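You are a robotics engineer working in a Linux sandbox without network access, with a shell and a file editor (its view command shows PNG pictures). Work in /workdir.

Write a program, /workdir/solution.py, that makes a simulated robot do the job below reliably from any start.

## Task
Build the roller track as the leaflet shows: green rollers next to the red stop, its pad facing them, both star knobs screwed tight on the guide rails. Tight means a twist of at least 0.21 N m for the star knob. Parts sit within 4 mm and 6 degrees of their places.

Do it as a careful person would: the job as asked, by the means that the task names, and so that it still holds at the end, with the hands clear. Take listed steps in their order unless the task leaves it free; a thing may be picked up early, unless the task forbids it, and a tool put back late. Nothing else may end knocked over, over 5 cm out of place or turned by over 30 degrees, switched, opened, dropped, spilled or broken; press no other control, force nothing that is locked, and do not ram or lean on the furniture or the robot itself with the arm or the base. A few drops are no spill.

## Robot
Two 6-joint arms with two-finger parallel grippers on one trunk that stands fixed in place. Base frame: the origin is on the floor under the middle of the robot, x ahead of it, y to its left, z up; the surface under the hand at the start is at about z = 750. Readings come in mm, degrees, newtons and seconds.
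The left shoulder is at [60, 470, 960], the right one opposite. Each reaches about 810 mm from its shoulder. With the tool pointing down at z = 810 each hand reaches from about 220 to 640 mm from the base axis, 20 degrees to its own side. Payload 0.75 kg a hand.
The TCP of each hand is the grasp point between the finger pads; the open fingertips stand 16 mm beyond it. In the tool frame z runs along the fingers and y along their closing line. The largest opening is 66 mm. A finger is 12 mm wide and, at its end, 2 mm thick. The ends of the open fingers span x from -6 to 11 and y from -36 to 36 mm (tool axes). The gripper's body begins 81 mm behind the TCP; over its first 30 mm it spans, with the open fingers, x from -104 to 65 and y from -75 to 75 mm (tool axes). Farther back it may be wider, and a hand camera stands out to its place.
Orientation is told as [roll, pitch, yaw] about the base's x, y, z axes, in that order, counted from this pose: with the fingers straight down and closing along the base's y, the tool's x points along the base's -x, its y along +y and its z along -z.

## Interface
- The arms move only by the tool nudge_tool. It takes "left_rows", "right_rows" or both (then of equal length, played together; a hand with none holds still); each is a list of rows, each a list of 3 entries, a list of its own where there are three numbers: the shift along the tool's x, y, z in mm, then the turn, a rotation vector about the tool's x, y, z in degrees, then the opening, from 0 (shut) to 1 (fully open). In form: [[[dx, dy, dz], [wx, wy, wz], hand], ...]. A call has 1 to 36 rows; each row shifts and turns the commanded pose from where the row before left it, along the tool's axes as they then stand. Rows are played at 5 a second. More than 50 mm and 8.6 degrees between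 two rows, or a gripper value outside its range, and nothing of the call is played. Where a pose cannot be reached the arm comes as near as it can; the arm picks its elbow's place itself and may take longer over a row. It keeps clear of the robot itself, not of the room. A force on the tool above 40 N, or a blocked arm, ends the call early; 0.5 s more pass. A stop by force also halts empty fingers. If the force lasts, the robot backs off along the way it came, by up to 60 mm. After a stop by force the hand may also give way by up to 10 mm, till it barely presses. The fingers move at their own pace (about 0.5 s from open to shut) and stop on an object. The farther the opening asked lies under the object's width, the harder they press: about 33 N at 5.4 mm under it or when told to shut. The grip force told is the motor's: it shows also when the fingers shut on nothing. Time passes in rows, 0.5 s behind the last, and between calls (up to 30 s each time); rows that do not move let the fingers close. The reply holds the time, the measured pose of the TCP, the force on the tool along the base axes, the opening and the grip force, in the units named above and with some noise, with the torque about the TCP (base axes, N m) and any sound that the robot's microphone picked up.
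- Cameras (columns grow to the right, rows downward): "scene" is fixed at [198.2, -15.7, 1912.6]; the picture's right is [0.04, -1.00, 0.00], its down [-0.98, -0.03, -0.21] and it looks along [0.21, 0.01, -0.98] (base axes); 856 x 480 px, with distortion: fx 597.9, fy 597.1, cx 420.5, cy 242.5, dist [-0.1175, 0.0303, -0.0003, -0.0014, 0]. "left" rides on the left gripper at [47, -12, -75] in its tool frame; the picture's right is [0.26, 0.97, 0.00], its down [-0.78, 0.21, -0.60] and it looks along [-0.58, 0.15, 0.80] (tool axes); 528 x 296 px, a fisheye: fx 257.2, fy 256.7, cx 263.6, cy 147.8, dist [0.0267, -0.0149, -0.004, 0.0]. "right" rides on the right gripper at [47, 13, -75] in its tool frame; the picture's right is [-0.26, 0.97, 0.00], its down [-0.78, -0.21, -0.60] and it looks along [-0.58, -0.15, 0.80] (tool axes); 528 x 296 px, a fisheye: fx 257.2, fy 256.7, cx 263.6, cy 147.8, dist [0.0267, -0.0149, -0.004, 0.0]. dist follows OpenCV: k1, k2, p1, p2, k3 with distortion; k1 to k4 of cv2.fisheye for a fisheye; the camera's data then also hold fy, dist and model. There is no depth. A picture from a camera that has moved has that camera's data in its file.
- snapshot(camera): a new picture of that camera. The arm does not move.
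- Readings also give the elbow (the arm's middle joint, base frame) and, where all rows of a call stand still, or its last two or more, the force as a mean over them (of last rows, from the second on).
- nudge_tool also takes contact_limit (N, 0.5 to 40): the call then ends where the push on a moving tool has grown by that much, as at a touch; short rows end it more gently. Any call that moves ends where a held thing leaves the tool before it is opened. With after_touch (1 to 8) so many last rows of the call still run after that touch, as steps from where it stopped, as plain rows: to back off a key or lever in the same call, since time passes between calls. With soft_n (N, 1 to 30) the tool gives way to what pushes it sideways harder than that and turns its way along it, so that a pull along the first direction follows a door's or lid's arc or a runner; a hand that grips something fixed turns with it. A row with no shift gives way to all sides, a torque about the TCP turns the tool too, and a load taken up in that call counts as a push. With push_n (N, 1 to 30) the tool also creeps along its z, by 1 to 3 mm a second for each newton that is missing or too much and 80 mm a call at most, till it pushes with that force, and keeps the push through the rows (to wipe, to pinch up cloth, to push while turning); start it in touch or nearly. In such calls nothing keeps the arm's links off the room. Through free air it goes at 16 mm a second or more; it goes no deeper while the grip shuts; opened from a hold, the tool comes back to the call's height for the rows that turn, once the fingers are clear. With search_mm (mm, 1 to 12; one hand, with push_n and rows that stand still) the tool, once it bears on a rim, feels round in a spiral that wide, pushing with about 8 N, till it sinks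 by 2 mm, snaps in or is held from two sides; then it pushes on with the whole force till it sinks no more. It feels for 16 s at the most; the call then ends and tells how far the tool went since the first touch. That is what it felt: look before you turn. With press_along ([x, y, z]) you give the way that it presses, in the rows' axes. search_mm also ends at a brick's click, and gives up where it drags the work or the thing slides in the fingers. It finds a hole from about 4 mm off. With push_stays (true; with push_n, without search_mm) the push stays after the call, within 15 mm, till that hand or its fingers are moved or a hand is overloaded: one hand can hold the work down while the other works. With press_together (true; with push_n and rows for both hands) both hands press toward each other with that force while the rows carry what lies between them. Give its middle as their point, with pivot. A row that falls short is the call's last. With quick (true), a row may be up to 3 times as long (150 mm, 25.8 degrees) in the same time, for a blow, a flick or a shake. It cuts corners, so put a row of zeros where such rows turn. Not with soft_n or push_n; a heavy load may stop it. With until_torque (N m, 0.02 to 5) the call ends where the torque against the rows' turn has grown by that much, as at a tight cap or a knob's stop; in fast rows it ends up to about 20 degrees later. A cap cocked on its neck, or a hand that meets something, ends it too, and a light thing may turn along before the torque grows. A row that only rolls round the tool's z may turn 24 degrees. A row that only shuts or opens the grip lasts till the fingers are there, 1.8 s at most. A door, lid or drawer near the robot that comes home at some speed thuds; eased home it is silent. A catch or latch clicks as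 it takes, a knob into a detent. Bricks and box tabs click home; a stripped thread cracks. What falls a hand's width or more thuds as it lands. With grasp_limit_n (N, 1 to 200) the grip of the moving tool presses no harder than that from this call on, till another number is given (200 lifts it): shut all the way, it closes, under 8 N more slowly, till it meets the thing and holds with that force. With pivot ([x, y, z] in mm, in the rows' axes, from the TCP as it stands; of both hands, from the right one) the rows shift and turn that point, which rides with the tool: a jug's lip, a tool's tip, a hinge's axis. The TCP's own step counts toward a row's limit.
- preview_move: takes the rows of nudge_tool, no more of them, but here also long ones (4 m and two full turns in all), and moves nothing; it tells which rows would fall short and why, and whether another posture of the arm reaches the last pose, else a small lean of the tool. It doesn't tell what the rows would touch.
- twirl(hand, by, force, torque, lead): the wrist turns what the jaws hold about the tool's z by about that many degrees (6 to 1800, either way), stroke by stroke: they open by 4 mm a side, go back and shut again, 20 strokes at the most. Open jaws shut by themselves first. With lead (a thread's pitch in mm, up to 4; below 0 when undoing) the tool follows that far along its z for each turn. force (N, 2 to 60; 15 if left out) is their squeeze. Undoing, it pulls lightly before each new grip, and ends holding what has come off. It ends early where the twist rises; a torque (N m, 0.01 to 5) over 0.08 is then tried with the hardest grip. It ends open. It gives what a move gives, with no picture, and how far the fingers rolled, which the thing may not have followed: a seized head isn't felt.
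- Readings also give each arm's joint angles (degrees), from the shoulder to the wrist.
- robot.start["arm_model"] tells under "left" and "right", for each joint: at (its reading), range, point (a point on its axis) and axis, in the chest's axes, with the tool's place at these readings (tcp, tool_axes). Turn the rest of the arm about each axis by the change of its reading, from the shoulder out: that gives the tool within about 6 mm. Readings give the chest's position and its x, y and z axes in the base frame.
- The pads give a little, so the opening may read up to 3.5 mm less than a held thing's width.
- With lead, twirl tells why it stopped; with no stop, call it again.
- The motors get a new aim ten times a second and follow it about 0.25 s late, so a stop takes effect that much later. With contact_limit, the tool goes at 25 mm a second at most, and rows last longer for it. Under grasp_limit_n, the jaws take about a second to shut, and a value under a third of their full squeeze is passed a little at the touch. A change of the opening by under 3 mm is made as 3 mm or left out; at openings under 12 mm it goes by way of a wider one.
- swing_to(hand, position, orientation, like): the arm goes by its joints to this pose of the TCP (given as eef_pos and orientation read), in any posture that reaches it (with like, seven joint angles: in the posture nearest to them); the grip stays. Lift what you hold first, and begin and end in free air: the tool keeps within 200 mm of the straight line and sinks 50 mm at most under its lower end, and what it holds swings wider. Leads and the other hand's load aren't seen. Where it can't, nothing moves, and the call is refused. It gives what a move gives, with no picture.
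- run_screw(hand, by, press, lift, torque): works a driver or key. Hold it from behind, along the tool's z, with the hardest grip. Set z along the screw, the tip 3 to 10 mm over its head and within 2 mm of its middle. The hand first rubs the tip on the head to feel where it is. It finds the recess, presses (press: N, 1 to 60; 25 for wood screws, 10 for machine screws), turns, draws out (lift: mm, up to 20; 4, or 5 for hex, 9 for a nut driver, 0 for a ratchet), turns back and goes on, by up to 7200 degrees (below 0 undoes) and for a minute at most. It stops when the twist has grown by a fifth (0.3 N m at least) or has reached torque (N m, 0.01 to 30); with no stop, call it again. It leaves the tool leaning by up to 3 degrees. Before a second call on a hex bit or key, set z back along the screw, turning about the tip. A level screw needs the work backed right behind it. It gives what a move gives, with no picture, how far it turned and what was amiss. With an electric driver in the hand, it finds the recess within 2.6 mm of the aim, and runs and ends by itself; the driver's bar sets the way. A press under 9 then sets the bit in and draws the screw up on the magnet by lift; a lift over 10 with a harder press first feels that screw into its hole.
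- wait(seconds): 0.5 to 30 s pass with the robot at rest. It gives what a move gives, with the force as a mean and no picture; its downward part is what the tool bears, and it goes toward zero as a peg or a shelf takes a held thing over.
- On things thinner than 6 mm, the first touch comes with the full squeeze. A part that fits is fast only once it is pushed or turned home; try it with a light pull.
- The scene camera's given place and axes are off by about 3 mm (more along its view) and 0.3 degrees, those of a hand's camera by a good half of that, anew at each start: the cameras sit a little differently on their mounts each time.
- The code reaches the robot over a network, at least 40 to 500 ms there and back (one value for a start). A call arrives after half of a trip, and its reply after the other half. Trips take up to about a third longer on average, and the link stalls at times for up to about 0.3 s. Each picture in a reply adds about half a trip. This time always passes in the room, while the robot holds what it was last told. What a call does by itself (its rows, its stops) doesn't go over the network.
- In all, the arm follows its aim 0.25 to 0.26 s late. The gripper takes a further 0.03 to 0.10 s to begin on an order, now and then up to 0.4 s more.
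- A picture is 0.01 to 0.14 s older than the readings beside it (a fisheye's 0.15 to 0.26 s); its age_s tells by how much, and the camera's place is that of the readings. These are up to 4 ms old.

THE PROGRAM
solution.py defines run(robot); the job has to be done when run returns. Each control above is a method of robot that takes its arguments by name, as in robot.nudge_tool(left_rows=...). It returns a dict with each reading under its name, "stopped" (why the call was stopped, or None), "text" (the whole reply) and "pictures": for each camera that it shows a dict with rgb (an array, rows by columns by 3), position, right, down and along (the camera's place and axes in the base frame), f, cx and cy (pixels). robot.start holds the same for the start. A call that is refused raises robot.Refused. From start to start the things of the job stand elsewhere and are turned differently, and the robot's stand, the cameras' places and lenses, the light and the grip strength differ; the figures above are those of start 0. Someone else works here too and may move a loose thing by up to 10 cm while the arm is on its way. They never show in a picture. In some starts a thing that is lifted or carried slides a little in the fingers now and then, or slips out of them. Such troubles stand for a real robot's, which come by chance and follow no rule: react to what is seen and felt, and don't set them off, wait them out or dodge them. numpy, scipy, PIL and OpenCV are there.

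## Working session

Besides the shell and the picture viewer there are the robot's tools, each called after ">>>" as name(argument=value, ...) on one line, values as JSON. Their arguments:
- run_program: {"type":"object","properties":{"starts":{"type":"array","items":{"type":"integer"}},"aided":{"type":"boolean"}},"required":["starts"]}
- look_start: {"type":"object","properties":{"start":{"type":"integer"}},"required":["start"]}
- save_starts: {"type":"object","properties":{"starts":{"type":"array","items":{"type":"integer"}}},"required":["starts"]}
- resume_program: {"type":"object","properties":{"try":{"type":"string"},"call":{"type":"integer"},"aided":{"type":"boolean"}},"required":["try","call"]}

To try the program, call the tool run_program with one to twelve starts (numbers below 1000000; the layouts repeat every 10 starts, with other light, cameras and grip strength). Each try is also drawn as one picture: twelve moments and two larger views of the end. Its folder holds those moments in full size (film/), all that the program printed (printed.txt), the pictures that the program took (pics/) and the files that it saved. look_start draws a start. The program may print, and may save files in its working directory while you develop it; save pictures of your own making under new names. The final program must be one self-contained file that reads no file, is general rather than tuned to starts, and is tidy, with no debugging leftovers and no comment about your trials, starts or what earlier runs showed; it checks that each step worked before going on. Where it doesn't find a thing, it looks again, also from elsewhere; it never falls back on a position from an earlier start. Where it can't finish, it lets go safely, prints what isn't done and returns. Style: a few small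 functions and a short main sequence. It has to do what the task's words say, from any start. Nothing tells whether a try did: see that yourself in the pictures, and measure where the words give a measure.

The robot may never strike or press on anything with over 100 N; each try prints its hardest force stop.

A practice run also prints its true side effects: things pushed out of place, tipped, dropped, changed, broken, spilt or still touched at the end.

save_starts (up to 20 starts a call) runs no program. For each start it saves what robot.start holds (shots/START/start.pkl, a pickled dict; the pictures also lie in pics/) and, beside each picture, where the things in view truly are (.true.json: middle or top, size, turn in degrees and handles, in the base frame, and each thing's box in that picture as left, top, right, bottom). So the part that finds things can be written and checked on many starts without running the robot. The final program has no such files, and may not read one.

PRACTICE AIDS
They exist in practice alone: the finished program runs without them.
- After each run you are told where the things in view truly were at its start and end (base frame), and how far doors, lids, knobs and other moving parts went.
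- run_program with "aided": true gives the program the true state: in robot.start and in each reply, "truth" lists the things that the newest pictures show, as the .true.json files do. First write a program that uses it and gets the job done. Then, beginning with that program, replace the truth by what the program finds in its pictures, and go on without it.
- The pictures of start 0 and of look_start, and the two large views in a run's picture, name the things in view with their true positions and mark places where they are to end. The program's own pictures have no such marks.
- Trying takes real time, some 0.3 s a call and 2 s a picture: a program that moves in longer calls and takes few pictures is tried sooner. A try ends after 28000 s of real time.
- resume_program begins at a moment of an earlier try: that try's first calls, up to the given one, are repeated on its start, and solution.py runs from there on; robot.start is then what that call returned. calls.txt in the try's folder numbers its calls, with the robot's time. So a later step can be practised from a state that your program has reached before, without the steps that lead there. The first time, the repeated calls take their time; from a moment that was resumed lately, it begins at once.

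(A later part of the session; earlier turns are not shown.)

```bash
cd /workdir; cat src/d_vision.py src/e_kinematics.py
```

```text
# ---------------------------------------------------------------- pictures

# Weights on log(rgb) that rise when a thing of that colour is entered.
TINTS = {"blue": (-1, 0, 1), "yellow": (0, 1.5, -1), "red": (1, -1, 0), "green": (-0.5, 1, -0.5),
         "dark": (-0.2, -0.2, -0.2), "wood": (1, 0, -1), "steel": (0, 0, 0), "mirror": (0, 0, 0)}
LEAST_TINT = {"red": 0.25, "green": 0.15}
KNOB_TILT = np.diag([1, 1, 1, 0.25, 0.25, 1])  # a knob's silhouette shows its spin well and its tilt badly


class Thing:
    """A shape at a pose, with the doubt about that pose and how well the last pictures bore it out."""

    def __init__(self, kind, T, unsure=doubt(0, 0), riders=()):
        self.kind, self.shape, self.T, self.doubt, self.riders = kind, SHAPES[kind], T, unsure, riders
        self.support = self.evidence = self.samples = 0

    def pieces(self):
        """The thing and those that ride on it, each brought to its seat."""
        for rider in self.riders:
            rider.T = self.T @ self.riders[rider]
        return [self, *self.riders]


class View:
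    """A picture; its camera sits at mount on a carrier whose pose is T (an arm's joints read q)."""

    def __init__(self, picture, T, mount=np.eye(4), unsure=doubt(0, 0), q=None):
        self.lens, self.T, self.mount, self.doubt, self.q = picture, T, mount, unsure, q
        self.rgb = cv2.GaussianBlur(picture["rgb"].astype(np.float32), (0, 0), 0.7)
        self.free = np.zeros(self.rgb.shape[:2], np.uint8)
        self.free[2:-2, 2:-2] = 1
        if picture["model"] == "fisheye":
            rows, columns = np.indices(self.free.shape)
            self.free[np.hypot(columns - picture["cx"], rows - picture["cy"]) > 1.07 * picture["f"]] = 0

    @property
    def camera(self):
        return self.T @ self.mount

    @property
    def eye(self):
        return self.camera[:3, 3]

    def project(self, points):
        x, y, z = np.moveaxis(apply(inv(self.camera), points), -1, 0)
        k = self.lens["dist"]
        if self.lens["model"] == "fisheye":
            r = np.hypot(x, y) + 1e-9
            t = np.minimum(np.arctan2(r, z), 1.5)
            s = t * np.polyval([k[3], k[2], k[1], k[0], 1], t * t) / r
            a, b = x * s, y * s
        else:
            z = np.maximum(z, 0.6 * np.hypot(x, y))
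            x, y = x / z, y / z
            r2 = x * x + y * y
            s = np.polyval([k[4], k[1], k[0], 1], r2)
            a = x * s + 2 * k[2] * x * y + k[3] * (r2 + 2 * x * x)
            b = y * s + 2 * k[3] * x * y + k[2] * (r2 + 2 * y * y)
        return np.stack([a * self.lens["f"] + self.lens["cx"], b * self.lens["fy"] + self.lens["cy"]], -1)

    def rays(self, pixels):
        c = self.lens
        K = np.array([[c["f"], 0, c["cx"]], [0, c["fy"], c["cy"]], [0, 0, 1]])
        undo = cv2.fisheye.undistortPoints if c["model"] == "fisheye" else cv2.undistortPoints
        flat = undo(np.array(pixels, float).reshape(-1, 1, 2), K, np.array(c["dist"], float)).reshape(-1, 2)
        return unit(np.c_[flat, np.ones(len(flat))]) @ self.camera[:3, :3].T

    def on_level(self, pixels, z):
        rays = self.rays(pixels)
        return self.eye + rays * (z - self.eye[2]) / np.minimum(rays[:, 2:], -1e-3)

    def silhouette(self, shape, T, grown=0):
        mask = np.zeros(self.free.shape, np.uint8)
        for points in np.split(apply(T, shape.points), shape.splits):
            points = points[unit(points - self.eye) @ self.camera[:3, 2] > 0.3]
            if len(points):
                cv2.fillConvexPoly(mask, cv2.convexHull((self.project(points) * 8).astype(np.int32)), 1, shift=3)
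        return cv2.dilate(mask, np.ones((2 * grown + 1,) * 2, np.uint8)) > 0

    def cover(self, shape, T, grown=3):
        self.free[self.silhouette(shape, T, grown)] = 0


def camera_pose(picture):
    u, _, v = np.linalg.svd(np.array([picture["right"], picture["down"], picture["along"]]).T)
    return pose(picture["position"], u @ v)


def sample(image, pixels):
    """Image values at pixels (any leading shape); 0 outside."""
    flat = pixels.reshape(-1, 2).astype(np.float32)
    grid = np.pad(flat, ((0, 512 - len(flat) % 512), (0, 0))).reshape(-1, 512, 2)
    values = cv2.remap(image, grid, None, cv2.INTER_LINEAR)
    return values.reshape((-1,) + image.shape[2:])[:len(flat)].reshape(pixels.shape[:-1] + image.shape[2:])


def may_hide(eye, front, back):
    a, b = front.T[:3, 3] - eye, back.T[:3, 3] - eye
    return np.radians(angle(a, b)) < front.shape.radius / norm(a) + back.shape.radius / norm(b)


def edge_samples(view, shape, T):
    """The edge samples that face a view: their numbers, which are outline, their pixels, and the way out across each."""
    seen, outline = shape.edges(apply(inv(T), view.eye), shape.spacing / view.lens["f"])
    nudges = np.stack([0 * shape.steps[seen], shape.steps[seen], shape.side_a[seen] + shape.side_b[seen]])
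    pixels, ahead, outside = view.project(apply(T, shape.points[seen] + 0.1 * nudges))
    across = unit(ahead - pixels)[:, ::-1] * [1, -1]
    return seen, outline, pixels, across * np.where(np.sum(across * (outside - pixels), 1) < 0, -1, 1)[:, None]


class Matches:
    """The picture's edges that lie within reach pixels across each visible edge sample of a thing."""

    def __init__(self, view, thing, others, reach, carrier=None):
        seen, outline, pixels, across = edge_samples(view, thing.shape, thing.T)
        keep = sample(view.free, pixels) > 0
        for other in others:
            if other is not thing and keep.any() and may_hide(view.eye, other, thing):
                points = apply(inv(other.T) @ thing.T, thing.shape.points[seen[keep]])
                keep[keep] = ~other.shape.hides(apply(inv(other.T), view.eye), points, -1)
        self.view, self.thing, self.pixels, self.across = view, carrier or thing, pixels[keep], across[keep]
        self.points = apply(inv(self.thing.T) @ thing.T, thing.shape.points[seen[keep]])
        tint = np.array([TINTS[c] for c in thing.shape.colours[seen[keep]]]).reshape(-1, 3) * outline[keep, None]
        self.offsets, self.strengths = self.peaks(self.across[:, ::-1] * [1, -1], tint, int(reach) + 3)

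    def peaks(self, along, tint, half):
        steps = np.arange(-half, half + 1.0)
        line = self.pixels[:, None] + steps[:, None] * self.across[:, None]
        rgb = sum(sample(self.view.rgb, line + k * along[:, None]) for k in (-1, 0, 1)) / 3
        slope = norm(rgb[:, 2:] - rgb[:, :-2], axis=2)
        before, here, after = slope[:, :-2], slope[:, 1:-1], slope[:, 2:]
        shade = np.einsum("nsc,nc->ns", np.log(rgb + 12), tint)
        entering = np.clip(0.1 + (shade[:, :-4] - shade[:, 4:]) / 0.12, 0, 1)
        strength = here ** 2 / (here ** 2 + 14 ** 2) * np.where(tint.any(1)[:, None], entering, 0.7)
        strength *= (here >= before) & (here > after) & (sample(self.view.free, line[:, 2:-2]) > 0)
        offset = steps[2:-2] + np.clip(0.5 * (after - before) / np.maximum(2 * here - before - after, 1e-6), -1, 1)
        best = np.argsort(-strength, axis=1)[:, :4]
        return np.take_along_axis(offset, best, 1), np.take_along_axis(strength, best, 1) ** 2

    def pull(self, blur):
        """Each sample's place, its pixel gradient in space, its way to the picture's edge, and a weight."""
        points = apply(self.thing.T, self.points)
        pixels = self.view.project(points[:, None] + 0.01 * np.eye(4, 3, -1))
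        here = np.einsum("nkc,nc->nk", pixels - self.pixels[:, None], self.across)
        gaps = self.offsets - here[:, :1]
        shares = self.strengths * np.exp(-0.5 * (gaps / blur) ** 2)
        total = shares.sum(1) + 1e-9
        return points, (here[:, 1:] - here[:, :1]) * 100, (shares * gaps).sum(1) / total, total / (total + 0.15)


def fit(views, things, reach=8.0, blockers=()):
    """Moves views and things, each within its doubt, until the things' edges lie on the pictures' edges."""
    bodies = list(views) + list(things)
    priors = [b.T for b in bodies]
    for knob in (thing for thing in things if thing.kind == "knob"):
        knob.doubt = KNOB_TILT @ knob.doubt @ KNOB_TILT + doubt(0, (0, 0, 15), knob.T[:3, :3])
    while True:
        carriers = {piece: thing for thing in things for piece in thing.pieces()}
        others = [*carriers, *(thing for thing in blockers if thing not in carriers)]
        matches = [Matches(view, piece, others, reach, carriers[piece]) for view in views for piece in carriers]
        for blur in np.array([0.5, 0.42, 0.35, 0.3]) * max(reach, 2.6):
            covariance = fit_step(bodies, priors, [m for m in matches if len(m.points)], blur)
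        if reach < 2.6:
            break
        reach *= 0.55
    for i, body in enumerate(bodies):
        body.doubt = covariance[6 * i:6 * i + 6, 6 * i:6 * i + 6]
    for thing in things:
        _, gradients, _, weights = (np.concatenate(x) for x in zip(*[m.pull(1.0) for m in matches if m.thing is thing]))
        thing.samples, thing.support = len(weights), support(unit(gradients), weights / 0.85)
        thing.evidence = np.sum(weights - 0.3)


def support(ways, weights):
    """The share of edge samples that found an edge: of all, and of those that face the worst way."""
    overall = weights.sum() / (len(weights) + 3)
    worst = eigh(ways.T * weights @ ways + overall * np.eye(3), ways.T @ ways + np.eye(3), eigvals_only=True)[0]
    return np.sqrt(overall * max(worst, 0))


def fit_step(bodies, priors, matches, blur):
    H = block_diag(*[np.linalg.inv(b.doubt) for b in bodies])
    g = H @ np.concatenate([difference(prior, b.T) for b, prior in zip(bodies, priors)])
    for m in matches:
        points, gradient, gap, weight = m.pull(blur)
        J = np.zeros((len(points), len(g)))
        for body, sign in ((m.thing, 1), (m.view, -1)):
            i = 6 * bodies.index(body)
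            J[:, i:i + 6] = sign * np.c_[gradient, np.radians(np.cross(points - body.T[:3, 3], gradient))]
        H += J.T * weight @ J / max(blur, 2.0) ** 2
        g += J.T @ (weight * gap) / max(blur, 2.0) ** 2
    covariance = np.linalg.inv(H)
    for body, step in zip(bodies, (covariance @ g).reshape(-1, 6)):
        body.T = moved(body.T, step[:3], step[3:])
    return covariance


# ---------------------------------------------------------------- kinematics

UPPER_ARM, UPPER_BEND, FOREARM, HAND_LENGTH = 305.94, 11.31, 300.0, 200.0
JOINT_LOW = np.array([-175, -104, 11.5, -175, -105, -175])
JOINT_HIGH = np.array([175, 70, 178, 175, 126, 175])
STRAIGHT_ELBOW = 38.0


def about(axis, angles):
    K, a = np.cross(np.eye(3), axis), np.radians(angles)[..., None, None]
    return np.eye(3) + np.sin(a) * K + (1 - np.cos(a)) * (K @ K)


def joint_frames(shoulder, q):
    """A point and the axis of each joint, and the tool's pose."""
    base = rot(q[0] * Z)
    fore = base @ rot((q[1] + q[2]) * Y)
    rolled = fore @ rot(q[3] * Z)
    tool = rolled @ rot(q[4] * Y) @ rot(q[5] * Z)
    elbow = shoulder + UPPER_ARM * (base @ rot((q[1] + UPPER_BEND) * Y))[:, 2]
    wrist = elbow + FOREARM * fore[:, 2]
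    return (np.array([shoulder, shoulder, elbow, wrist, wrist, wrist]),
            np.array([Z, base[:, 1], base[:, 1], fore[:, 2], rolled[:, 1], tool[:, 2]]),
            pose(wrist + HAND_LENGTH * tool[:, 2], tool))


def forward(shoulder, q):
    return joint_frames(shoulder, q)[2]


def inverse(shoulder, T):
    """Joint angles for tool poses (any leading shape); out of reach the elbow comes out straight."""
    wrist = T[..., :3, 3] - HAND_LENGTH * T[..., :3, 2] - shoulder
    d = norm(wrist, axis=-1)
    turn, dip = np.degrees(np.arctan2(wrist[..., 1], wrist[..., 0])), np.degrees(np.arccos(wrist[..., 2] / d))
    a, b = (np.degrees(np.arccos(np.clip((near ** 2 + d * d - far ** 2) / (2 * near * d), -1, 1)))
            for near, far in ((UPPER_ARM, FOREARM), (FOREARM, UPPER_ARM)))
    M = about(Y, -dip - b) @ about(Z, -turn) @ T[..., :3, :3]
    hand = np.degrees([np.arctan2(M[..., 1, 2], M[..., 0, 2]), np.arccos(np.clip(M[..., 2, 2], -1, 1)),
                       np.arctan2(M[..., 2, 1], -M[..., 2, 0])])
    return np.stack([turn, dip - a - UPPER_BEND, a + b + UPPER_BEND, *hand], -1)
```

```bash
cd /workdir; cat src/f_arm.py src/g_room.py src/h_search.py
```

```text
# ---------------------------------------------------------------- arms

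WIDE_OPEN = 66.0
SAFE_HEIGHT = 875.0
FOLDED, FOLDED_WITH_LOAD = np.array([(0, -45, 125, 0, 100, 0), (0, -15, 105, 0, 90, 0)], float)
# How far an arm may be off: joint zeros, then shift and turn of its base, of its tool, and of the tool at one spot.
ARM_DOUBT = block_diag(np.diag([1.2, 1.2, 1.2, 2.5, 2.5, 2.5]) ** 2, doubt(7, 0.4), doubt(1, 0.3), doubt(0.6, 0.15))
SOFTNESS = np.array([0.3, 0.35, 0.28, 1.5, 0.55, 2.0])  # degrees per N m


class Snag(Exception):
    """A step did not go as it should."""


def lag(q, way):
    """How far the command must lead joints that last moved that way (-1 to 1), for their friction and sag."""
    stretch = UPPER_ARM * np.sin(np.radians(q[1] + UPPER_BEND)) + FOREARM * np.sin(np.radians(q[1] + q[2])) - 250
    return way * np.array([0.1, 0.52 + 0.001 * stretch, 0.38, 0.17, 0.16, 0.15]) - [0, 0.0025 * stretch, 0, 0, 0, 0]


def duration(A, B, shift, turn):
    """How many rows of that shift and turn lie between two poses."""
    way = difference(B, A)
    return max(norm(way[:3]) / shift, norm(way[3:]) / turn, 1e-6)


def error_poses(errors):
    base, tool, spot = (pose(e[:3], rot(e[3:])) for e in errors[6:].reshape(3, 6))
    return base, tool @ spot


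class Arm:
    """One arm. Its poses are true ones: what its camera sees teaches it how far its readings are off."""

    def __init__(self, robot, hand):
        self.robot, self.hand, self.other = robot, hand, None
        self.side = 1 if hand == "left" else -1
        self.shoulder = np.array([60, 470 * self.side, 960.0])
        self.errors, self.doubt = np.zeros(len(ARM_DOUBT)), ARM_DOUBT.copy()
        self.grip = WIDE_OPEN
        self.part = self.grasp = self.load = None  # what the hand holds, how, and its pose on the tool
        self.note(robot.start)
        self.aim = self.q
        self.mount = self.camera_mount(robot.start["pictures"][hand])

    def note(self, reply):
        R = Rotation.from_euler("xyz", reply[self.hand + "_orientation"], degrees=True).as_matrix() @ DOWN
        self.q = inverse(self.shoulder, pose(reply[self.hand + "_eef_pos"], R))
        self.opening = reply[self.hand + "_opening"]
        self.twist = -R[:, 2] @ reply[self.hand + "_ft_torque"]

    def fingers(self, T=np.eye(4)):
        return [Thing(kind, T @ pose(s * self.opening / 2 * Y)) for kind, s in (("finger+", 1), ("finger-", -1))]

    def camera_mount(self, picture):
        """The camera's pose on the tool, from where it sees the fingers."""
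        told = inv(forward(self.shoulder, self.q)) @ camera_pose(picture)
        view = View(picture, told, unsure=doubt(2, 0.05))
        fit([view], self.fingers(), 24)
        return view.T

    def tool_at(self, q, errors):
        base, tool = error_poses(errors)
        return base @ forward(self.shoulder, q + errors[:6]) @ tool

    @property
    def T(self):
        return self.tool_at(self.q, self.errors)

    def joints(self, T):
        base, tool = error_poses(self.errors)
        return inverse(self.shoulder, inv(base) @ T @ inv(tool)) - self.errors[:6]

    def slopes(self, q):
        """How the tool's pose changes with each of the arm's errors."""
        T = self.tool_at(q, self.errors)
        return np.transpose([difference(self.tool_at(q, self.errors + d), T) * 100 for d in np.eye(len(self.errors)) / 100])

    def forget_spot(self):
        self.errors[-6:] = self.doubt[-6:] = self.doubt[:, -6:] = 0
        self.doubt[-6:, -6:] = ARM_DOUBT[-6:, -6:]

    def learn(self, view, things, reach=10.0, blockers=()):
        """Fits a view from this hand and the things in it, and takes over the tool pose that comes out."""
        J = self.slopes(view.q)
        view.T, view.doubt = self.tool_at(view.q, self.errors), J @ self.doubt @ J.T
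        expected = view.doubt
        fit([view], things, np.clip(2 * np.sqrt(np.diag(expected) @ [1, 1, 1, 20, 20, 20]), reach, 40), blockers)
        gain = self.doubt @ J.T @ np.linalg.inv(expected)
        self.doubt = self.doubt - gain @ (expected - view.doubt) @ gain.T
        self.doubt[-6:, -6:] += ARM_DOUBT[-6:, -6:] / 4
        for _ in range(2):
            self.errors = self.errors + gain @ difference(view.T, self.tool_at(view.q, self.errors))

    def outline(self, q):
        """The things that this arm is made of, for telling what it hides."""
        points, T = joint_frames(self.shoulder, q + self.errors[:6])[0], self.tool_at(q, self.errors)
        links = [pose(a, rot(heading(b - a) * Z) @ rot(angle(b - a, Z) * Y)) for a, b in (points[1:3], points[2:4])]
        return self.fingers(T) + [Thing("hand", T)] + [Thing("link", link) for link in links]

    def rows(self, joints, force=(0, 0, 0)):
        """Rows that lead through these joint readings, ending with a force on whatever stops the tool there."""
        way = np.clip((self.aim - self.q - lag(self.q, 0)) / (lag(self.q, 1) - lag(self.q, 0)), -1, 1)
        aims = []
        for before, q in zip([self.q, *joints], joints):
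            way = np.clip(way + (q - before) / 0.05, -1, 1)
            self.lead = lag(q, way)
            aims.append(q + self.lead)
        points, axes, T = joint_frames(self.shoulder, joints[-1])
        give = SOFTNESS * np.sum(axes * np.cross(T[:3, 3] - points, force), 1) / 1000
        return self.aim_at(aims + [aims[-1] + give * share for share in (0.5, 1) if give.any()])

    def aim_at(self, aims):
        """Rows that take the command through these joint angles."""
        poses, self.aim = [forward(self.shoulder, self.aim)], aims[-1]
        for T in (forward(self.shoulder, q) for q in aims):
            count = int(duration(poses[-1], T, 49, 8.4)) + 1
            poses += [between(poses[-1], T, (k + 1) / count) for k in range(count)]
        steps = [inv(A) @ B for A, B in zip(poses, poses[1:])]
        return [[S[:3, 3].tolist(), rotvec(S[:3, :3]).tolist(), self.grip / WIDE_OPEN] for S in steps] + self.still()

    def still(self, count=1):
        return [[[0, 0, 0], [0, 0, 0], self.grip / WIDE_OPEN]] * count

    def call(self, control, **arguments):
        reply = getattr(self.robot, control)(**arguments)
        self.note(reply)
        self.other.note(reply)
        return reply

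    def play(self, rows, other_rows=(), **options):
        count = max(len(rows), len(other_rows))
        both = {arm.hand + "_rows": r + arm.still(count - len(r)) for arm, r in ((self, rows), (self.other, other_rows)) if r}
        for first in range(0, count, 36):
            reply = self.call("nudge_tool", **{hand: r[first:first + 36] for hand, r in both.items()}, **options)
            trouble = reply["stopped"] or next((key for key in reply if "out of reach" in key), None)
            if trouble:
                for arm in [self, self.other][:len(both)]:
                    arm.aim = arm.q
                raise Snag(trouble)
        return reply

    def follow(self, joints, pace, force=None):
        """Goes through the joint readings at pace mm a row; with a force it expects to end in touch."""
        joints = np.array([self.q, *joints])
        poses = [forward(self.shoulder, q) for q in joints]
        time = np.cumsum([0] + [duration(A, B, pace, 7) for A, B in zip(poses, poses[1:])])
        ticks = np.linspace(0, time[-1], int(time[-1]) + 2)[1:]
        joints = np.transpose([np.interp(ticks, time, column) for column in joints.T])
        self.play(self.rows(joints, np.zeros(3) if force is None else force))
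        if force is None:
            self.aim = self.q + self.lead

    def line(self, T, pace=10, force=None):
        here = self.T
        self.follow([self.joints(between(here, T, share)) for share in np.linspace(0.2, 1, 5)], pace, force)

    def settle(self, T, within=0.8, tries=4):
        """Goes straight to a pose and corrects what the soft joints leave over."""
        for _ in range(tries):
            self.line(T)
            if norm(difference(T, self.T) * [1, 1, 0.5, 0.3, 0.3, 1]) < within:
                break

    def lifted(self, T):
        """A pose raised until the hand and its load clear all on the table, and drawn in if that is too far to reach."""
        points = [SHAPES["hand"].corners, box((-6, 11), (-36, 36), [16])]
        points += [apply(self.load.T, self.load.shape.corners)] if self.load else []
        T = moved(T, max(0, SAFE_HEIGHT - apply(T, np.vstack(points))[:, 2].min()) * Z)
        while self.joints(T)[2] < STRAIGHT_ELBOW:
            T = moved(T, 2 * unit((self.shoulder - apply(T, -HAND_LENGTH * Z)) * [1, 1, 0]))
        return T

    def travel(self, T):
        """Goes up, across and down to a pose; the wrist crosses in a straight line."""
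        ends = [self.lifted(self.T), self.lifted(T)]
        qa, qb = (self.joints(E) for E in ends)
        wa, wb = (apply(forward(self.shoulder, q), -HAND_LENGTH * Z) for q in (qa, qb))
        poses = [between(self.T, ends[0], share) for share in (0.25, 0.5, 0.75)]
        for share in np.linspace(0, 1, 25):
            q = qa + share * (qb - qa)
            upper = inverse(self.shoulder, pose(wa + share * (wb - wa) + HAND_LENGTH * Z))[:3]
            q[4] = np.clip(q[4] + q[1:3].sum() - upper[1:].sum(), min(qa[4], qb[4]), JOINT_HIGH[4] - 3)
            poses.append(self.lifted(self.tool_at(np.r_[upper, q[3:]], self.errors)))
        poses += [between(ends[1], T, share) for share in (0.25, 0.5, 0.75, 1)]
        self.follow(self.joints(np.array(poses)), 36)
        self.forget_spot()

    def relax(self):
        """Stops pressing on what the hand touches."""
        self.play(self.aim_at([self.q + lag(self.q, 0)]))

    def roll(self, by, pace=20, **options):
        """Turns the hand about its own axis, at pace degrees a row."""
        count = int(abs(by) / pace) + 1
        self.aim = self.aim + (0, 0, 0, 0, 0, by)
        self.play([[[0, 0, 0], [0, 0, float(by) / count], self.grip / WIDE_OPEN]] * count + self.still(3), **options)

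        self.grip = float(min(opening, WIDE_OPEN))
        with contextlib.suppress(Snag):
            self.play(self.still())


# ---------------------------------------------------------------- free room

CELL, MAP_CORNER, MAP_SIZE = 2.0, np.array([60.0, -800.0]), (420, 800)
MAP_POINTS = np.stack(np.indices(MAP_SIZE), -1) * CELL + MAP_CORNER
FINGER_POINTS = np.vstack([box(xs, ys, [z]) for xs, ys, z in (
    ((-6, 2, 10), (0, 3), 16), ((-6, 2, 11), (0, 7), 6), ((-10, 2, 13), (2, 12), -8),
    ((-16, 0, 16), (4, 20), -25), ((-27, 0, 28), (7, 27), -50))])
BODY_POINTS = np.vstack([box(*(np.linspace(a, b, (b - a) // step + 2) for (a, b), step in zip(sides, (28, 28, 70))))
                         for sides in HAND_BODY])


def finger_points(opening):
    return np.concatenate([(FINGER_POINTS + opening / 2 * Y) * [1, side, 1] for side in (1, -1)], axis=-2)


def cells(points):
    return tuple(np.clip(np.round((points[..., k] - MAP_CORNER[k]) / CELL), 0, MAP_SIZE[k] - 1).astype(int) for k in (0, 1))


def height_map(things):
    """The top of these things over each cell of the table."""
    heights = np.full(MAP_SIZE, TABLE, np.float32)
    for thing in things:
        for (_, corners), planes in zip(thing.shape.solids, thing.shape.planes):
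            patch = tuple(slice(k.min(), k.max() + 1) for k in cells(apply(thing.T, corners)))
            planes = planes @ inv(thing.T)
            upward = planes[:, 2] > 0
            z = -(MAP_POINTS[patch] @ planes[:, :2].T + planes[:, 3]) / (planes[:, 2] + np.where(upward, 1e-6, -1e-6))
            top = z[..., upward].min(-1)
            heights[patch] = np.maximum(heights[patch], top * (top > z[..., ~upward].max(-1)))
    return heights


def grown(image, by):
    return cv2.dilate(image, cv2.getStructuringElement(cv2.MORPH_ELLIPSE, (2 * round(by / CELL) + 1,) * 2))


def strain(q):
    """How awkward postures are; infinite beyond what the arm does well."""
    room = np.minimum(q - [-100, -90, STRAIGHT_ELBOW + 5, -110, 14, -168], [100, 64, 168, 110, 121, 168] - q)
    return np.where(room.min(-1) > 0, np.exp(-abs(room) / 10) @ [1, 1, 3, 1, 1, 1], np.inf)


class Room:
    """Where a hand fits in among some things."""

    def __init__(self, things):
        self.heights = height_map(things)
        self.near, self.about, self.far = (grown(self.heights, by) for by in (2, 6, 16))

    def effort(self, arm, tools, openings=WIDE_OPEN):
        """How hard each tool pose is to take; infinite if it is out of reach or the hand would touch something."""
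        efforts = strain(arm.joints(tools))
        able = np.isfinite(efforts)
        tools, fingers = tools[able], finger_points(np.broadcast_to(openings, able.shape)[able, None, None])

        def above(points, heights):
            points = points @ tools[:, :3, :3].transpose(0, 2, 1) + tools[:, None, :3, 3]
            return np.min(points[..., 2] - heights[cells(points)], axis=1)

        tips, around, body = above(fingers, self.near), above(fingers, self.about), above(BODY_POINTS, self.far)
        cramp = np.exp(-abs(tips) / 1.5) * 2 + 0.7 * (around < 0) + 2 * np.exp(-abs(body) / 8)
        efforts[able] += np.where((tips > 0.8) & (body > 4), cramp, np.inf)
        return efforts


# ---------------------------------------------------------------- finding things

def spins(step, end=360):
    return [turned(a * Z) for a in range(0, end, step)]


def top_view(views, levels):
    """The table's colours (as logarithms) seen from above, put together from views at these height maps."""
    points = np.array([np.dstack([MAP_POINTS, level])[::2, ::2] for level in levels])
    total, weights = 0, 0
    for view in views:
        pixels, rays = view.project(points), points - view.eye
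        weight = sample(view.free, pixels) * (unit(rays)[..., 2] * np.minimum(view.lens["f"] / norm(rays, axis=-1), 0.6)) ** 2
        total += np.sum(weight[..., None] * np.log(sample(view.rgb, pixels) + 12), axis=0)
        weights += weight.sum(0)
    nearest = tuple(distance_transform_edt(weights < 1e-4, return_distances=False, return_indices=True))
    return np.float32(total[nearest] / weights[nearest][..., None])


def shade(image, colour):
    """How much each place of a top view has that colour."""
    if colour == "mirror":
        grey = np.exp(-np.sum(((image[..., :1] - image - np.float32([0, 0, 0.04])) / 0.2) ** 2, axis=2))
        return grey * np.clip((image.mean(2) - 4.0) / 0.7, 0, 1)
    return np.maximum(image @ np.float32(TINTS[colour]), LEAST_TINT.get(colour, -9))


def standing_out(plan, half):
    """How much a rectangle with these half sides stands out on all sides, at each place of a plan."""
    scores = 0
    for axis, side in itertools.product((0, 1), (1, -1)):
        strips = cv2.blur(plan, (3, 2 * half[0] + 1) if axis else (2 * half[1] + 1, 3))
        inside = np.minimum(np.roll(strips, side * (half[axis] - 2), axis), strips + 0.1)
        contrast = np.maximum(inside - np.roll(strips, side * (half[axis] + 3), axis), 0)
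        scores += np.log(0.1 + contrast / (contrast + 0.3))
    return scores


def sightings(views, kind, T, ground, allowed):
    """Scores and poses of allowed places where the views may show a thing that lies on the ground as in T."""
    colour, corners = SHAPES[kind].solids[0]
    *footprint, top = abs(apply(T, SHAPES[kind].corners if kind in ("frame", "knob") else corners)).max(0)
    image = shade(top_view(views, [ground + min(height, top) for height in np.arange(12, max(top, 13), 18)]), colour)
    grid = np.dstack([*np.mgrid[-720:720:3, -720:720:3], np.zeros((480, 480))])
    hits = []
    for spin in spins(int(np.clip(500 / footprint[0], 3, 30)), 180):
        points = apply(spin, grid) + 480 * X
        plan = sample(image, np.clip((points[..., :2] - MAP_CORNER) / CELL / 2, 0, np.subtract(image.shape[:2], 1))[..., ::-1])
        scores = standing_out(plan, np.round(np.divide(footprint, 3)).astype(int))
        peaks = (scores == cv2.dilate(scores, np.ones((15, 15)))) & (scores > -6.5) & allowed[cells(points)]
        hits += [(score, pose(spot + ground[cells(spot)] * Z) @ spin @ T) for score, spot in zip(scores[peaks], points[peaks])]
    return hits


def distinct(hits, count):
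    """The poses of the best hits, leaving out those that lie close to a better one."""
    kept = []
    for _, T in sorted(hits, key=lambda hit: -hit[0]):
        if len(kept) < count and all(norm((T - other)[:2, 3]) > 25 for other in kept):
            kept.append(T)
    return kept


def best_fit(views, kind, poses, unsure, reach, blockers=(), riders=()):
    """The one of these poses that the views bear out best once it is fitted."""
    trials = [Thing(kind, T, unsure, riders) for T in poses]
    for trial in trials:
        fit([copy.copy(view) for view in views], [trial], reach, blockers)
    return max(trials, key=lambda trial: trial.evidence)
```

```bash
cd /workdir; cat src/i_bench.py src/j_routes.py
```

```text
# ---------------------------------------------------------------- the bench

MID_TABLE = np.array([490, 0, BOARD_TOP])
FIXED = doubt(0, 0)
LEVEL = doubt((1, 1, 0), (0, 0, 0.2))
NUDGED = doubt((3, 3, 0.3), (0.1, 0.1, 1))
SHIFTED = doubt((15, 15, 0), (0, 0, 4))
ASKEW = doubt((4, 4, 2), (3, 3, 5))
LOOSE = doubt((12, 12, 5), (4, 4, 12))
SLIPPED = doubt((4, 0.3, 4), (1, 6, 1))
SLIPS = [pose((x, 0, z), rot(tilt * Y)) for x, z in ((0, 0), (0, 7), (12, 0), (-12, 0)) for tilt in (-24, -12, 0, 12, 24)]
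GONE, SEEN, GOOD, SURE = 0.22, 0.45, 0.6, 0.85  # levels of support


class Lost(Snag):
    """A thing is not where it was."""


def sits(part, seat, slack=1):
    off = difference(part.T, seat)
    turn = angle(part.T[:3, 2], seat[:3, 2]) if part.kind == "knob" else norm(off[3:])
    return norm(off[:3]) < 3.5 * slack and turn < 5 * slack


def refit_load(view, load):
    """A held part as a view from the tool shows it; it counts as having slipped far only on clear evidence."""
    seen = best_fit([view], load.kind, [load.T], SLIPPED, 16)
    if seen.support < GOOD + 0.1:
        slipped = best_fit([view], load.kind, SLIPS @ load.T, SLIPPED, 16)
        note("  slip?", difference(slipped.T, load.T), slipped.support, seen.support)
        seen = slipped if slipped.support > max(seen.support + 0.15, GOOD) else seen
    note("  load", difference(seen.T, load.T), seen.support, seen.samples)
    seen.T = seen.T if seen.support > SEEN else load.T
    return seen


class Bench:
    """The robot and what it knows of the things before it."""

    def __init__(self, robot):
        self.robot = robot
        self.arms = self.left, self.right = Arm(robot, "left"), Arm(robot, "right")
        self.left.other, self.right.other = self.right, self.left
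        picture = robot.start["pictures"]["scene"]
        self.scene = View(picture, camera_pose(picture))
        self.board, self.frame, self.home = Thing("board", pose(MID_TABLE)), None, pose(MID_TABLE)
        self.parts, self.lost, self.fitted, self.strokes = [], [], {}, Counter()
        self.chance, self.setbacks = np.random.default_rng(0), 0

    def things(self, without=()):
        """All that is on the table."""
        things = dict.fromkeys([self.board, *(self.frame.pieces() if self.frame else ()), *self.parts])
        return [thing for thing in things if thing not in (*self.held(), *without)]

    def held(self):
        return [arm.part for arm in self.arms if arm.part]

    def loose(self):
        return self.things([self.board, *self.frame.pieces()])

    def fast(self, part):
        """Whether a part is kept in its seat by a rail or a knob."""
        kinds = {other.kind for other in self.fitted}
        return part in self.fitted and ("knob" in kinds or "rail" in kinds - {part.kind})

    def room(self, *without):
        return Room(self.things(without) + [Thing("fittings", self.board.T), Thing("leaflet", self.home), Thing("trunk", np.eye(4))])

    def missing(self, kind):
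        return COUNTS[kind] - sum(part.kind == kind for part in self.parts)

    def eased(self, support):
        """A level of support, lowered a little after setbacks."""
        return support - 0.04 * min(self.setbacks, 3)

    def park(self, arm):
        """Folds an arm where it hides least of the table from the scene camera."""
        table = box(range(240, 730, 60), range(-600, 601, 60), [TABLE + 20])

        def hidden(q):
            hides = [t.shape.hides(apply(inv(t.T), self.scene.eye), apply(inv(t.T), table), 10) for t in arm.outline(q)]
            return np.any(hides, axis=0).sum() + abs(q[0]) / 50

        postures = [FOLDED_WITH_LOAD] if arm.part else [np.r_[turn * arm.side, FOLDED[1:]] for turn in range(-45, 76, 15)]
        if abs(arm.q - postures[0])[1:].max() > 8:
            arm.travel(arm.tool_at(min(postures, key=hidden), arm.errors))

    def overview(self):
        """A picture from the scene camera, with the arms out of the way."""
        for arm in self.arms:
            self.park(arm)
        self.scene = View(self.robot.snapshot(camera="scene")["pictures"]["scene"], self.scene.T, unsure=doubt(1, 0.05))
        for thing in self.left.outline(self.left.q) + self.right.outline(self.right.q):
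            self.scene.cover(thing.shape, thing.T)
        return self.scene

    def hand_view(self, arm):
        """A picture from a hand's camera; it also shows how the hand now holds its load."""
        view = View(self.robot.snapshot(camera=arm.hand)["pictures"][arm.hand], arm.T, arm.mount, q=arm.q)
        for thing in arm.fingers(arm.T) + arm.other.outline(arm.other.q):
            view.cover(thing.shape, thing.T)
        if arm.load:
            view.T = np.eye(4)
            arm.load = refit_load(view, arm.load)
            view.cover(arm.load.shape, arm.load.T)
        view.T, view.doubt = arm.T, doubt(1, 0.3)
        return view

    def glance(self, arm, thing, unsure, reach=10):
        """Tells whether a new picture from a hand shows a thing, and if so takes over the poses that it shows."""
        view = self.hand_view(arm)
        things = {t: t.T for t in (self.board, self.frame, thing)}
        self.board.doubt, self.frame.doubt, thing.doubt = NUDGED, NUDGED, unsure
        known = arm.errors, arm.doubt
        before = arm.T
        arm.learn(view, list(things), reach, self.things())
        note("  look", thing.kind, difference(thing.T, things[thing]), thing.support, thing.samples, "arm", difference(arm.T, before)[:3])
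        shot(self, arm, view, thing)
        enough = self.eased(SEEN)
        if thing.support < enough:
            arm.errors, arm.doubt = known
        for t in things:
            t.T = t.T if min(t.support, thing.support) >= enough else things[t]
        return thing.support >= enough

    def look(self, arm, thing, unsure, reach=10):
        if not self.glance(arm, thing, unsure, reach) and thing not in self.held():
            raise Lost(thing)

    def vantage(self, arm, T):
        """The pose near T from which a hand's camera sees most of the frame, past its fingers and its load."""
        view = View(self.robot.start["pictures"][arm.hand], np.eye(4), arm.mount)
        for thing in arm.fingers() + [arm.load]:
            view.cover(thing.shape, thing.T)

        def worth(T):
            view.T = T
            slopes = Matches(view, self.frame, self.things(), 0).pull(1)[1][:, :2]
            return np.linalg.eigvalsh(slopes.T @ slopes)[0] / (3 + min(strain(arm.joints(T)), 9))

        return max((arm.lifted(moved(T, 45 * spin[:3, 0])) for spin in spins(45)), key=worth)

    def views_from_afar(self, arm, targets):
        """Views of these points, from postures that differ as much as may be."""
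        turns = [rot(yaw * Z) @ rot(pitch * Y) @ rot(roll * X) @ DOWN
                 for yaw in range(0, 360, 30) for pitch in (-15, 5, 25) for roll in (-15, 15)]
        room, postures, views = self.room(), [arm.q], []
        for target in [] if arm.part else targets:
            self.park(arm.other)
            tools = np.array([arm.lifted(pose(target - R @ [-50, 0, 210], R)) for R in turns])
            novelty = np.min([np.minimum(abs(arm.joints(tools) - q), 60).sum(1) for q in postures], axis=0)
            efforts = room.effort(arm, tools) - novelty / 80
            if np.isfinite(efforts.min()):
                arm.travel(tools[efforts.argmin()])
                postures.append(arm.q)
                views.append(self.hand_view(arm))
        return views

    def sweep(self, arm):
        """Views of an arm's half of the table."""
        spots = np.array([(0, 130), (-90, 400), (-90, 100), (90, 460), (60, 180), (-20, 330)]) * [1, arm.side]
        spots = spots + self.chance.uniform(-30, 30, spots.shape)
        return self.views_from_afar(arm, apply(self.board.T, np.pad(spots, ((0, 0), (0, 1)))))

    def find_large(self, kind, views, witnesses):
        """The board or the frame, as the views suggest it and the witnesses (views) bear it out."""
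        allowed = norm(MAP_POINTS - MID_TABLE[:2], axis=2) < 280
        poses = distinct(sightings(views, kind, np.eye(4), np.full(MAP_SIZE, BOARD_TOP), allowed), 3)
        if not poses:
            raise Snag(f"the {kind} is not to be found")
        rough = best_fit(witnesses, kind, [T if T[0, 0] > 0 else T @ turned(180 * Z) for T in poses], SHIFTED, 10)
        poses = [rough.T @ spin @ pose(shift) for spin in spins(180 if kind == "frame" else 360)
                 for shift in box((-12, 0, 12), (-8, 0, 8), [0])]
        return best_fit(witnesses, kind, poses, SHIFTED, 4)

    def find(self, kind, views, on_frame=False):
        """Adds the missing parts of a kind that the views show, beside the frame or on it."""
        room = Room([self.board, self.frame, *self.fitted])
        ground = room.far if on_frame else room.heights
        allowed = (abs(MAP_POINTS - self.board.T[:2, 3] - (40, 0)) < (245, 640)).all(2) & ((room.about > BOARD_TOP + 4) == on_frame)
        rests = [pose(height * Z, rot(tilt)) for tilt, height, _ in RESTS[kind][:2 if kind == "stop" else 1]]
        hits = [hit for T in rests for hit in sightings(views, kind, T, ground, allowed)]
        leads, found = [part.T for part in self.lost[-2:] if part.kind == kind] + distinct(hits, 40), []
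        for T in [T for T in leads if self.vacant(kind, T)][:10]:
            if sum(part.support > 0.75 for part in found) < self.missing(kind):
                part = self.identify(kind, T, views, ground)
                note("  cand", kind, part.T[:3, 3].round(), part.support, part.samples)
                found = sorted(found + [part], key=lambda part: -part.support)
                found = [part for k, part in enumerate(found) if self.vacant(kind, part.T, found[:k])]
        self.parts += [part for part in found if part.support > self.eased(GOOD)][:self.missing(kind)]

    def identify(self, kind, T, views, ground):
        """The way of lying that the views bear out best, for a part that was sighted at about this pose."""
        levels = set(ground[cells(T[:3, 3] + box((-5, 5), (-5, 5), [0]))].round())
        feet = [pose([*T[:2, 3], level], rot(heading(T[:, 0]) * Z)) for level in levels]
        poses = [foot @ spin @ pose(height * Z, rot(tilt)) for foot in feet for tilt, height, period in RESTS[kind]
                 for spin in spins(30 if kind == "knob" else 180, period)]
        shown = [len(Matches(view, Thing(kind, T), self.things(), 0).points) for view in views]
        views = [views[k] for k in np.argsort(shown)[-5:]]
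        upright = best_fit(views, kind, poses + [T], doubt((12, 12, 0.3), (1, 1, 12)), 14, self.things())
        part = best_fit(views, kind, [moved(upright.T, z * Z) for z in (0, 6, -6)], LOOSE, 8, self.things())
        if kind == "rail":
            part.T = best_fit(views, "stud hole", part.T @ spins(180), FIXED, 3, [part, *self.things()]).T
        return part

    def vacant(self, kind, T, others=()):
        """Whether a part at this pose would be clear of all that is known."""
        corners = SHAPES[kind].solids[0][1]
        core = apply(T, box(*np.outer(corners.max(0), np.linspace(-0.6, 0.6, 5))))
        return all(thing.shape.distance(apply(inv(thing.T), core)).min() > 0 for thing in [*self.things([self.board]), *others])

    def calibrate(self, sweeps):
        """Teaches the arms their errors from their views, those with most of the frame first."""
        for arm, views in zip(self.arms, sweeps):
            arm.errors, arm.doubt = 0 * arm.errors, ARM_DOUBT.copy()
            for view in sorted(views, key=lambda view: -len(Matches(view, self.frame, [], 0).points)):
                arm.forget_spot()
                arm.learn(view, self.things())
                note("  cal", arm.hand, self.board.support, self.frame.support, self.frame.samples)

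    def review(self, spot):
        """Looks again at all that is near a spot, and searches for what is not where it was."""
        arm = min(self.arms, key=lambda arm: (bool(arm.part), norm(arm.shoulder - spot)))
        spot = np.r_[spot[:2], BOARD_TOP]
        views = self.views_from_afar(arm, spot + [(-50, -50, 0), (-50, 50, 0), (30, 0, 0)])
        self.settle_in(views, [arm] * len(views))
        for part in self.things([self.board, self.frame]):
            if norm(part.T[:3, 3] - spot) < 200 and not self.fast(part):
                self.confirm(part, views)
        self.search(views)

    def settle_in(self, views, arms):
        """Adds a scene view to new hand views, makes sure of board and frame, and fits the views to them."""
        views.append(self.overview())
        shift = np.eye(4)
        for thing in (self.board, self.frame):
            others = self.things([thing])
            seen = best_fit(views, thing.kind, [shift @ thing.T], SHIFTED, 12, others, thing.riders)
            if seen.support < GOOD:
                found = self.find_large(thing.kind, views, views).T
                poses = [seen.T] + [T for T in found @ spins(180) if T[:3, 0] @ thing.T[:3, 0] > 0]
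                poses += [moved(shift @ thing.T, 25 * spin[:3, 0]) for spin in spins(60)]
                seen = best_fit(views, thing.kind, poses, SHIFTED, 20, others, thing.riders)
            note("  again", thing.kind, difference(seen.T, thing.T), seen.support)
            if seen.support < SEEN:
                raise Lost(thing)
            shift, thing.T = seen.T @ inv(thing.T), seen.T
        for arm, view in zip(arms, views):
            self.board.doubt, self.frame.doubt = NUDGED, LEVEL
            arm.learn(view, [self.board, self.frame], blockers=self.things())

    def confirm(self, part, views):
        """Notes if a part has left its seat, and forgets a loose one that the views do not show where it was."""
        seen = best_fit(views, part.kind, [part.T], ASKEW, 8, self.things([part]))
        note("  confirm", part.kind, difference(seen.T, part.T), seen.support, seen.samples)
        if seen.samples > 60:
            if seen.support < GONE or seen.support > GOOD and not sits(seen, part.T, 2):
                self.fitted.pop(part, None)
            if seen.support > GOOD:
                part.T = seen.T
            elif part not in self.fitted:
                self.forget(part)

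    def forget(self, part):
        self.parts.remove(part)
        self.fitted.pop(part, None)
        self.lost.append(part)

    def search(self, views):
        """Finds the missing parts: in these views, and else in new ones of the whole table."""
        for arms in ([], self.arms):
            sweeps = [(arm, view) for arm in arms if any(map(self.missing, COUNTS)) for view in self.sweep(arm)]
            if sweeps:
                more = [view for _, view in sweeps]
                self.settle_in(more, [arm for arm, _ in sweeps])
                views = views + more
            for on_frame, kind in itertools.product((False, True), COUNTS):
                if self.missing(kind):
                    self.find(kind, views, on_frame)

    def survey(self):
        """Finds board, frame and parts, and teaches the arms their errors on the way."""
        scene, self.frame, self.parts = self.overview(), None, []
        with contextlib.suppress(Snag):
            self.board = self.find_large("board", [scene], [scene])
        self.home = self.board.T
        sweeps = [self.sweep(arm) for arm in self.arms]
        views = sum(sweeps, [scene])
        if self.board.support < SEEN:
            self.board = self.find_large("board", views, views)
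        self.frame = self.find_large("frame", views, views if self.setbacks % 2 else [scene])
        self.board.doubt, self.frame.doubt = NUDGED, FIXED
        self.calibrate(sweeps)
        self.frame = best_fit(views, "frame", [self.frame.T @ spin for spin in spins(180)], FIXED, 3, riders=self.fitted)
        self.board = best_fit(views, "board", [self.board.T], FIXED, 3, [self.frame])
        note("survey", self.board.support, self.frame.support)
        if min(self.board.support, self.frame.support - 0.07) < self.eased(GOOD):
            raise Snag("board and frame are not to be made out")
        self.home = self.board.T
        scene.doubt = doubt(4, 0.3)
        fit([scene], self.things(), 6)
        self.search(views)


# ---------------------------------------------------------------- grasps and routes

PLAY = 10.0  # how much wider than a part the fingers open
REGRIP = 6.0  # the effort of changing the grip
# Where parts can be held: closing axis, width, the point between the pads, and how far the tips reach past that point.
ROLLER_HOLDS = [(Y, 30, (0, 0, 0), 9), (Y, 30, (0, 0, 0), 6)]
HOLDS = {
    "steel": ROLLER_HOLDS, "green": ROLLER_HOLDS,
    "knob": [(axis, width, (0, 0, z), bite) for axis, head in ((Y, 30), (X, 33))
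             for width, z, bite in ((head, 6, 7), (head, 0.5, 5), (17.2, -8, 6))],
    "rail": [(Y, 30, (x, 0, 2), 6) for x in (-30, -15)] + [(Z, 20, (x, 0, 0), 4) for x in (-35, 35)],
    "stop": [(Y, 20, (x, 4, 16), 8) for x in (-35, -15, 0, 15, 35)] + [(Y, 12, (x, 0, -16), 8) for x in (-35, 0, 35)]
            + [(Z, 60, (x, y, 0), 5) for x in (-40, 0, 40) for y in (-2, 2)],
}
ROLLER_TURNS = [spin @ turned(a * X) for spin in spins(180) for a in range(-40, 41, 10)]
SAME = {"steel": ROLLER_TURNS, "green": ROLLER_TURNS, "knob": spins(60), "rail": spins(360), "stop": spins(360)}
MEETINGS = [pose((x, 0, 990)) @ yaw @ turned(pitch * Y) @ turned(roll * X)
            for x in (400,) for yaw in spins(30) for pitch in range(-75, 76, 30) for roll in range(0, 360, 30)]

Grasp = namedtuple("Grasp", "tool width effort")
Leg = namedtuple("Leg", "arm grasp start end")


@functools.cache
def grasps(kind):
    """The ways to hold a part, as poses of the tool on the part."""
    found = []
    for (axis, width, point, bite), side, tilt in itertools.product(HOLDS[kind], (1, -1), range(0, 360, 15)):
        across = rot(tilt * axis) @ np.roll(axis, 1)
        R = np.column_stack([across, side * axis, np.cross(across, side * axis)])
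        tool = pose(point, R) @ pose((bite - 16) * Z)
        lever = norm(np.cross(point, axis))
        askance = abs(apply(tool, (47, 0, -75))[0]) * (kind != "knob")
        fingers, body = (SHAPES[kind].distance(apply(tool, p)).min() for p in (finger_points(width), BODY_POINTS))
        if fingers > -0.5 and body > 8 and (SAME[kind] is not ROLLER_TURNS or R[2, 2] < -0.4):
            found.append(Grasp(tool, width, (lever / 30) ** 2 + 4 / bite + askance / 50 + 3 * R[0, 2] ** 2 * (kind != "knob")))
    return found


def hand_balls(grasp):
    """Middles and radii of balls that cover an open hand."""
    finger = np.array([(2, 2, 10, 10), (2, 6, -6, 13), (0, 12, -25, 19), (-12, 17, -52, 22), (14, 17, -52, 22)])
    balls = [(finger + (0, grasp.width / 2 + PLAY / 2, 0, 0)) * (1, side, 1, 1) for side in (1, -1)]
    balls += [(0, y, -97, 34) for y in (-52, 0, 52)] + [(x, 0, -104, 38) for x in (-78, -40)] + [(48, 0, -88, 32)]
    balls = np.vstack(balls + [(0, 0, z, 52) for z in (-140, -200)])
    return apply(grasp.tool, balls[:, :3]), balls[:, 3]


def clashes(these, those):
    """The effort of having two hands in these and those grasps at once; infinite where they would touch."""
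    middles, radii = (np.concatenate(x) for x in zip(*map(hand_balls, those)))
    gaps = np.array([(cdist(middles, m) - r - radii[:, None]).reshape(len(those), -1).min(1) for m, r in map(hand_balls, these)])
    return np.where(gaps > 0, 3 * np.exp(-abs(gaps) / 10), np.inf)


def free_spots(bench, part, room, rests):
    """Poses in which a part can be set down on the board, clear of all else, in its first so many ways of lying."""
    spots = []
    for tilt, height, period in RESTS[part.kind][:rests]:
        middles = apply(bench.board.T, box(range(-150, 151, 15), range(-420, 421, 15), [height]))
        for spin in spins(30, period):
            R = (spin @ turned(tilt))[:3, :3]
            outline = cells(middles[:, None] + part.shape.points[::20] @ R.T)
            free = middles[((abs(room.heights[outline] - BOARD_TOP) < 3) & (room.far[outline] < BOARD_TOP + 3)).all(1)]
            spots += [pose(middle, R) for middle in np.random.default_rng(len(spots)).permutation(free)[:20]]
    return spots


class Routes:
    """The easiest ways to get a part into each grasp of each arm, by setting it down or handing it over if need be."""

    def __init__(self, bench, part, regrips):
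        if SAME[part.kind] is ROLLER_TURNS:
            part.T = part.T @ turned(heading(part.T[2, 2:0:-1] * (1, -1)) * X)
        self.bench, self.part, self.room = bench, part, bench.room(part)
        self.grasps = grasps(part.kind) + [arm.grasp for arm in bench.arms if arm.part is part]
        self.nodes = list(itertools.product(bench.arms, self.grasps))
        count = len(self.nodes)
        graph = np.full((count + 1, count + 1), np.inf)
        self.places, self.via = [part.T], np.zeros(graph.shape, int)
        held = [arm.part is part and arm.grasp is grasp for arm, grasp in self.nodes]
        graph[-1, :-1] = np.where(held, 1, np.inf) if any(held) else self.efforts([part.T]).min(1)
        if regrips:
            meeting = np.full((count, count), np.inf)
            meeting[:count // 2, count // 2:] = meeting[count // 2:, :count // 2] = clashes(self.grasps, self.grasps)
            self.connect(graph, free_spots(bench, part, self.room, 3 if part.kind == "knob" else 1), np.zeros((count, count)))
            self.connect(graph, MEETINGS[::len(SAME[part.kind]) | 1], meeting)
        graph[:, :-1] += [grasp.effort + bench.chance.uniform(0, max(bench.setbacks - 1, 0) * 3) for _, grasp in self.nodes]
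        self.costs, self.before = dijkstra(graph, indices=count, return_predecessors=True)

    def efforts(self, places):
        """How hard it is to hold the part: by place, by the turn that leaves it the same, and by node."""
        tools, widths, _ = map(np.array, zip(*self.grasps))
        tools = (np.reshape(places, (-1, 1, 4, 4)) @ SAME[self.part.kind])[:, :, None] @ tools
        return np.concatenate([self.room.effort(arm, tools, np.minimum(widths + PLAY, WIDE_OPEN)) for arm in self.bench.arms], axis=2)

    def connect(self, graph, places, extra):
        for T, efforts in zip(places, self.efforts(places).min(1)):
            able = np.flatnonzero(np.isfinite(efforts))
            pairs = np.ix_(able, able)
            costs = efforts[able, None] + efforts[able] + extra[pairs] + REGRIP
            self.via[pairs] = np.where(costs < graph[pairs], len(self.places), self.via[pairs])
            graph[pairs] = np.minimum(costs, graph[pairs])
            self.places.append(T)

    def best(self, goals, from_above=False):
        """The effort and the legs of the easiest route to any of the goals."""
        leans = np.array([angle(grasp.tool[:3, 2], -Z) for _, grasp in self.nodes])
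        totals = self.costs[:-1] + 2 * self.efforts(goals) + from_above * (leans / 22) ** 4
        if not np.isfinite(totals).any():
            return np.inf, []
        goal, turn, node = np.unravel_index(totals.argmin(), totals.shape)
        turns = SAME[self.part.kind]
        legs, end = [], goals[goal] @ turns[turn]
        while True:
            before = self.before[node]
            place = self.places[self.via[before, node]]
            easiest = self.efforts([place])[0].argmin(0)
            legs.insert(0, Leg(*self.nodes[node], place @ turns[easiest[node]], end))
            if before == len(self.nodes):
                return totals.min(), legs
            node, end = before, place @ turns[easiest[before]]
```

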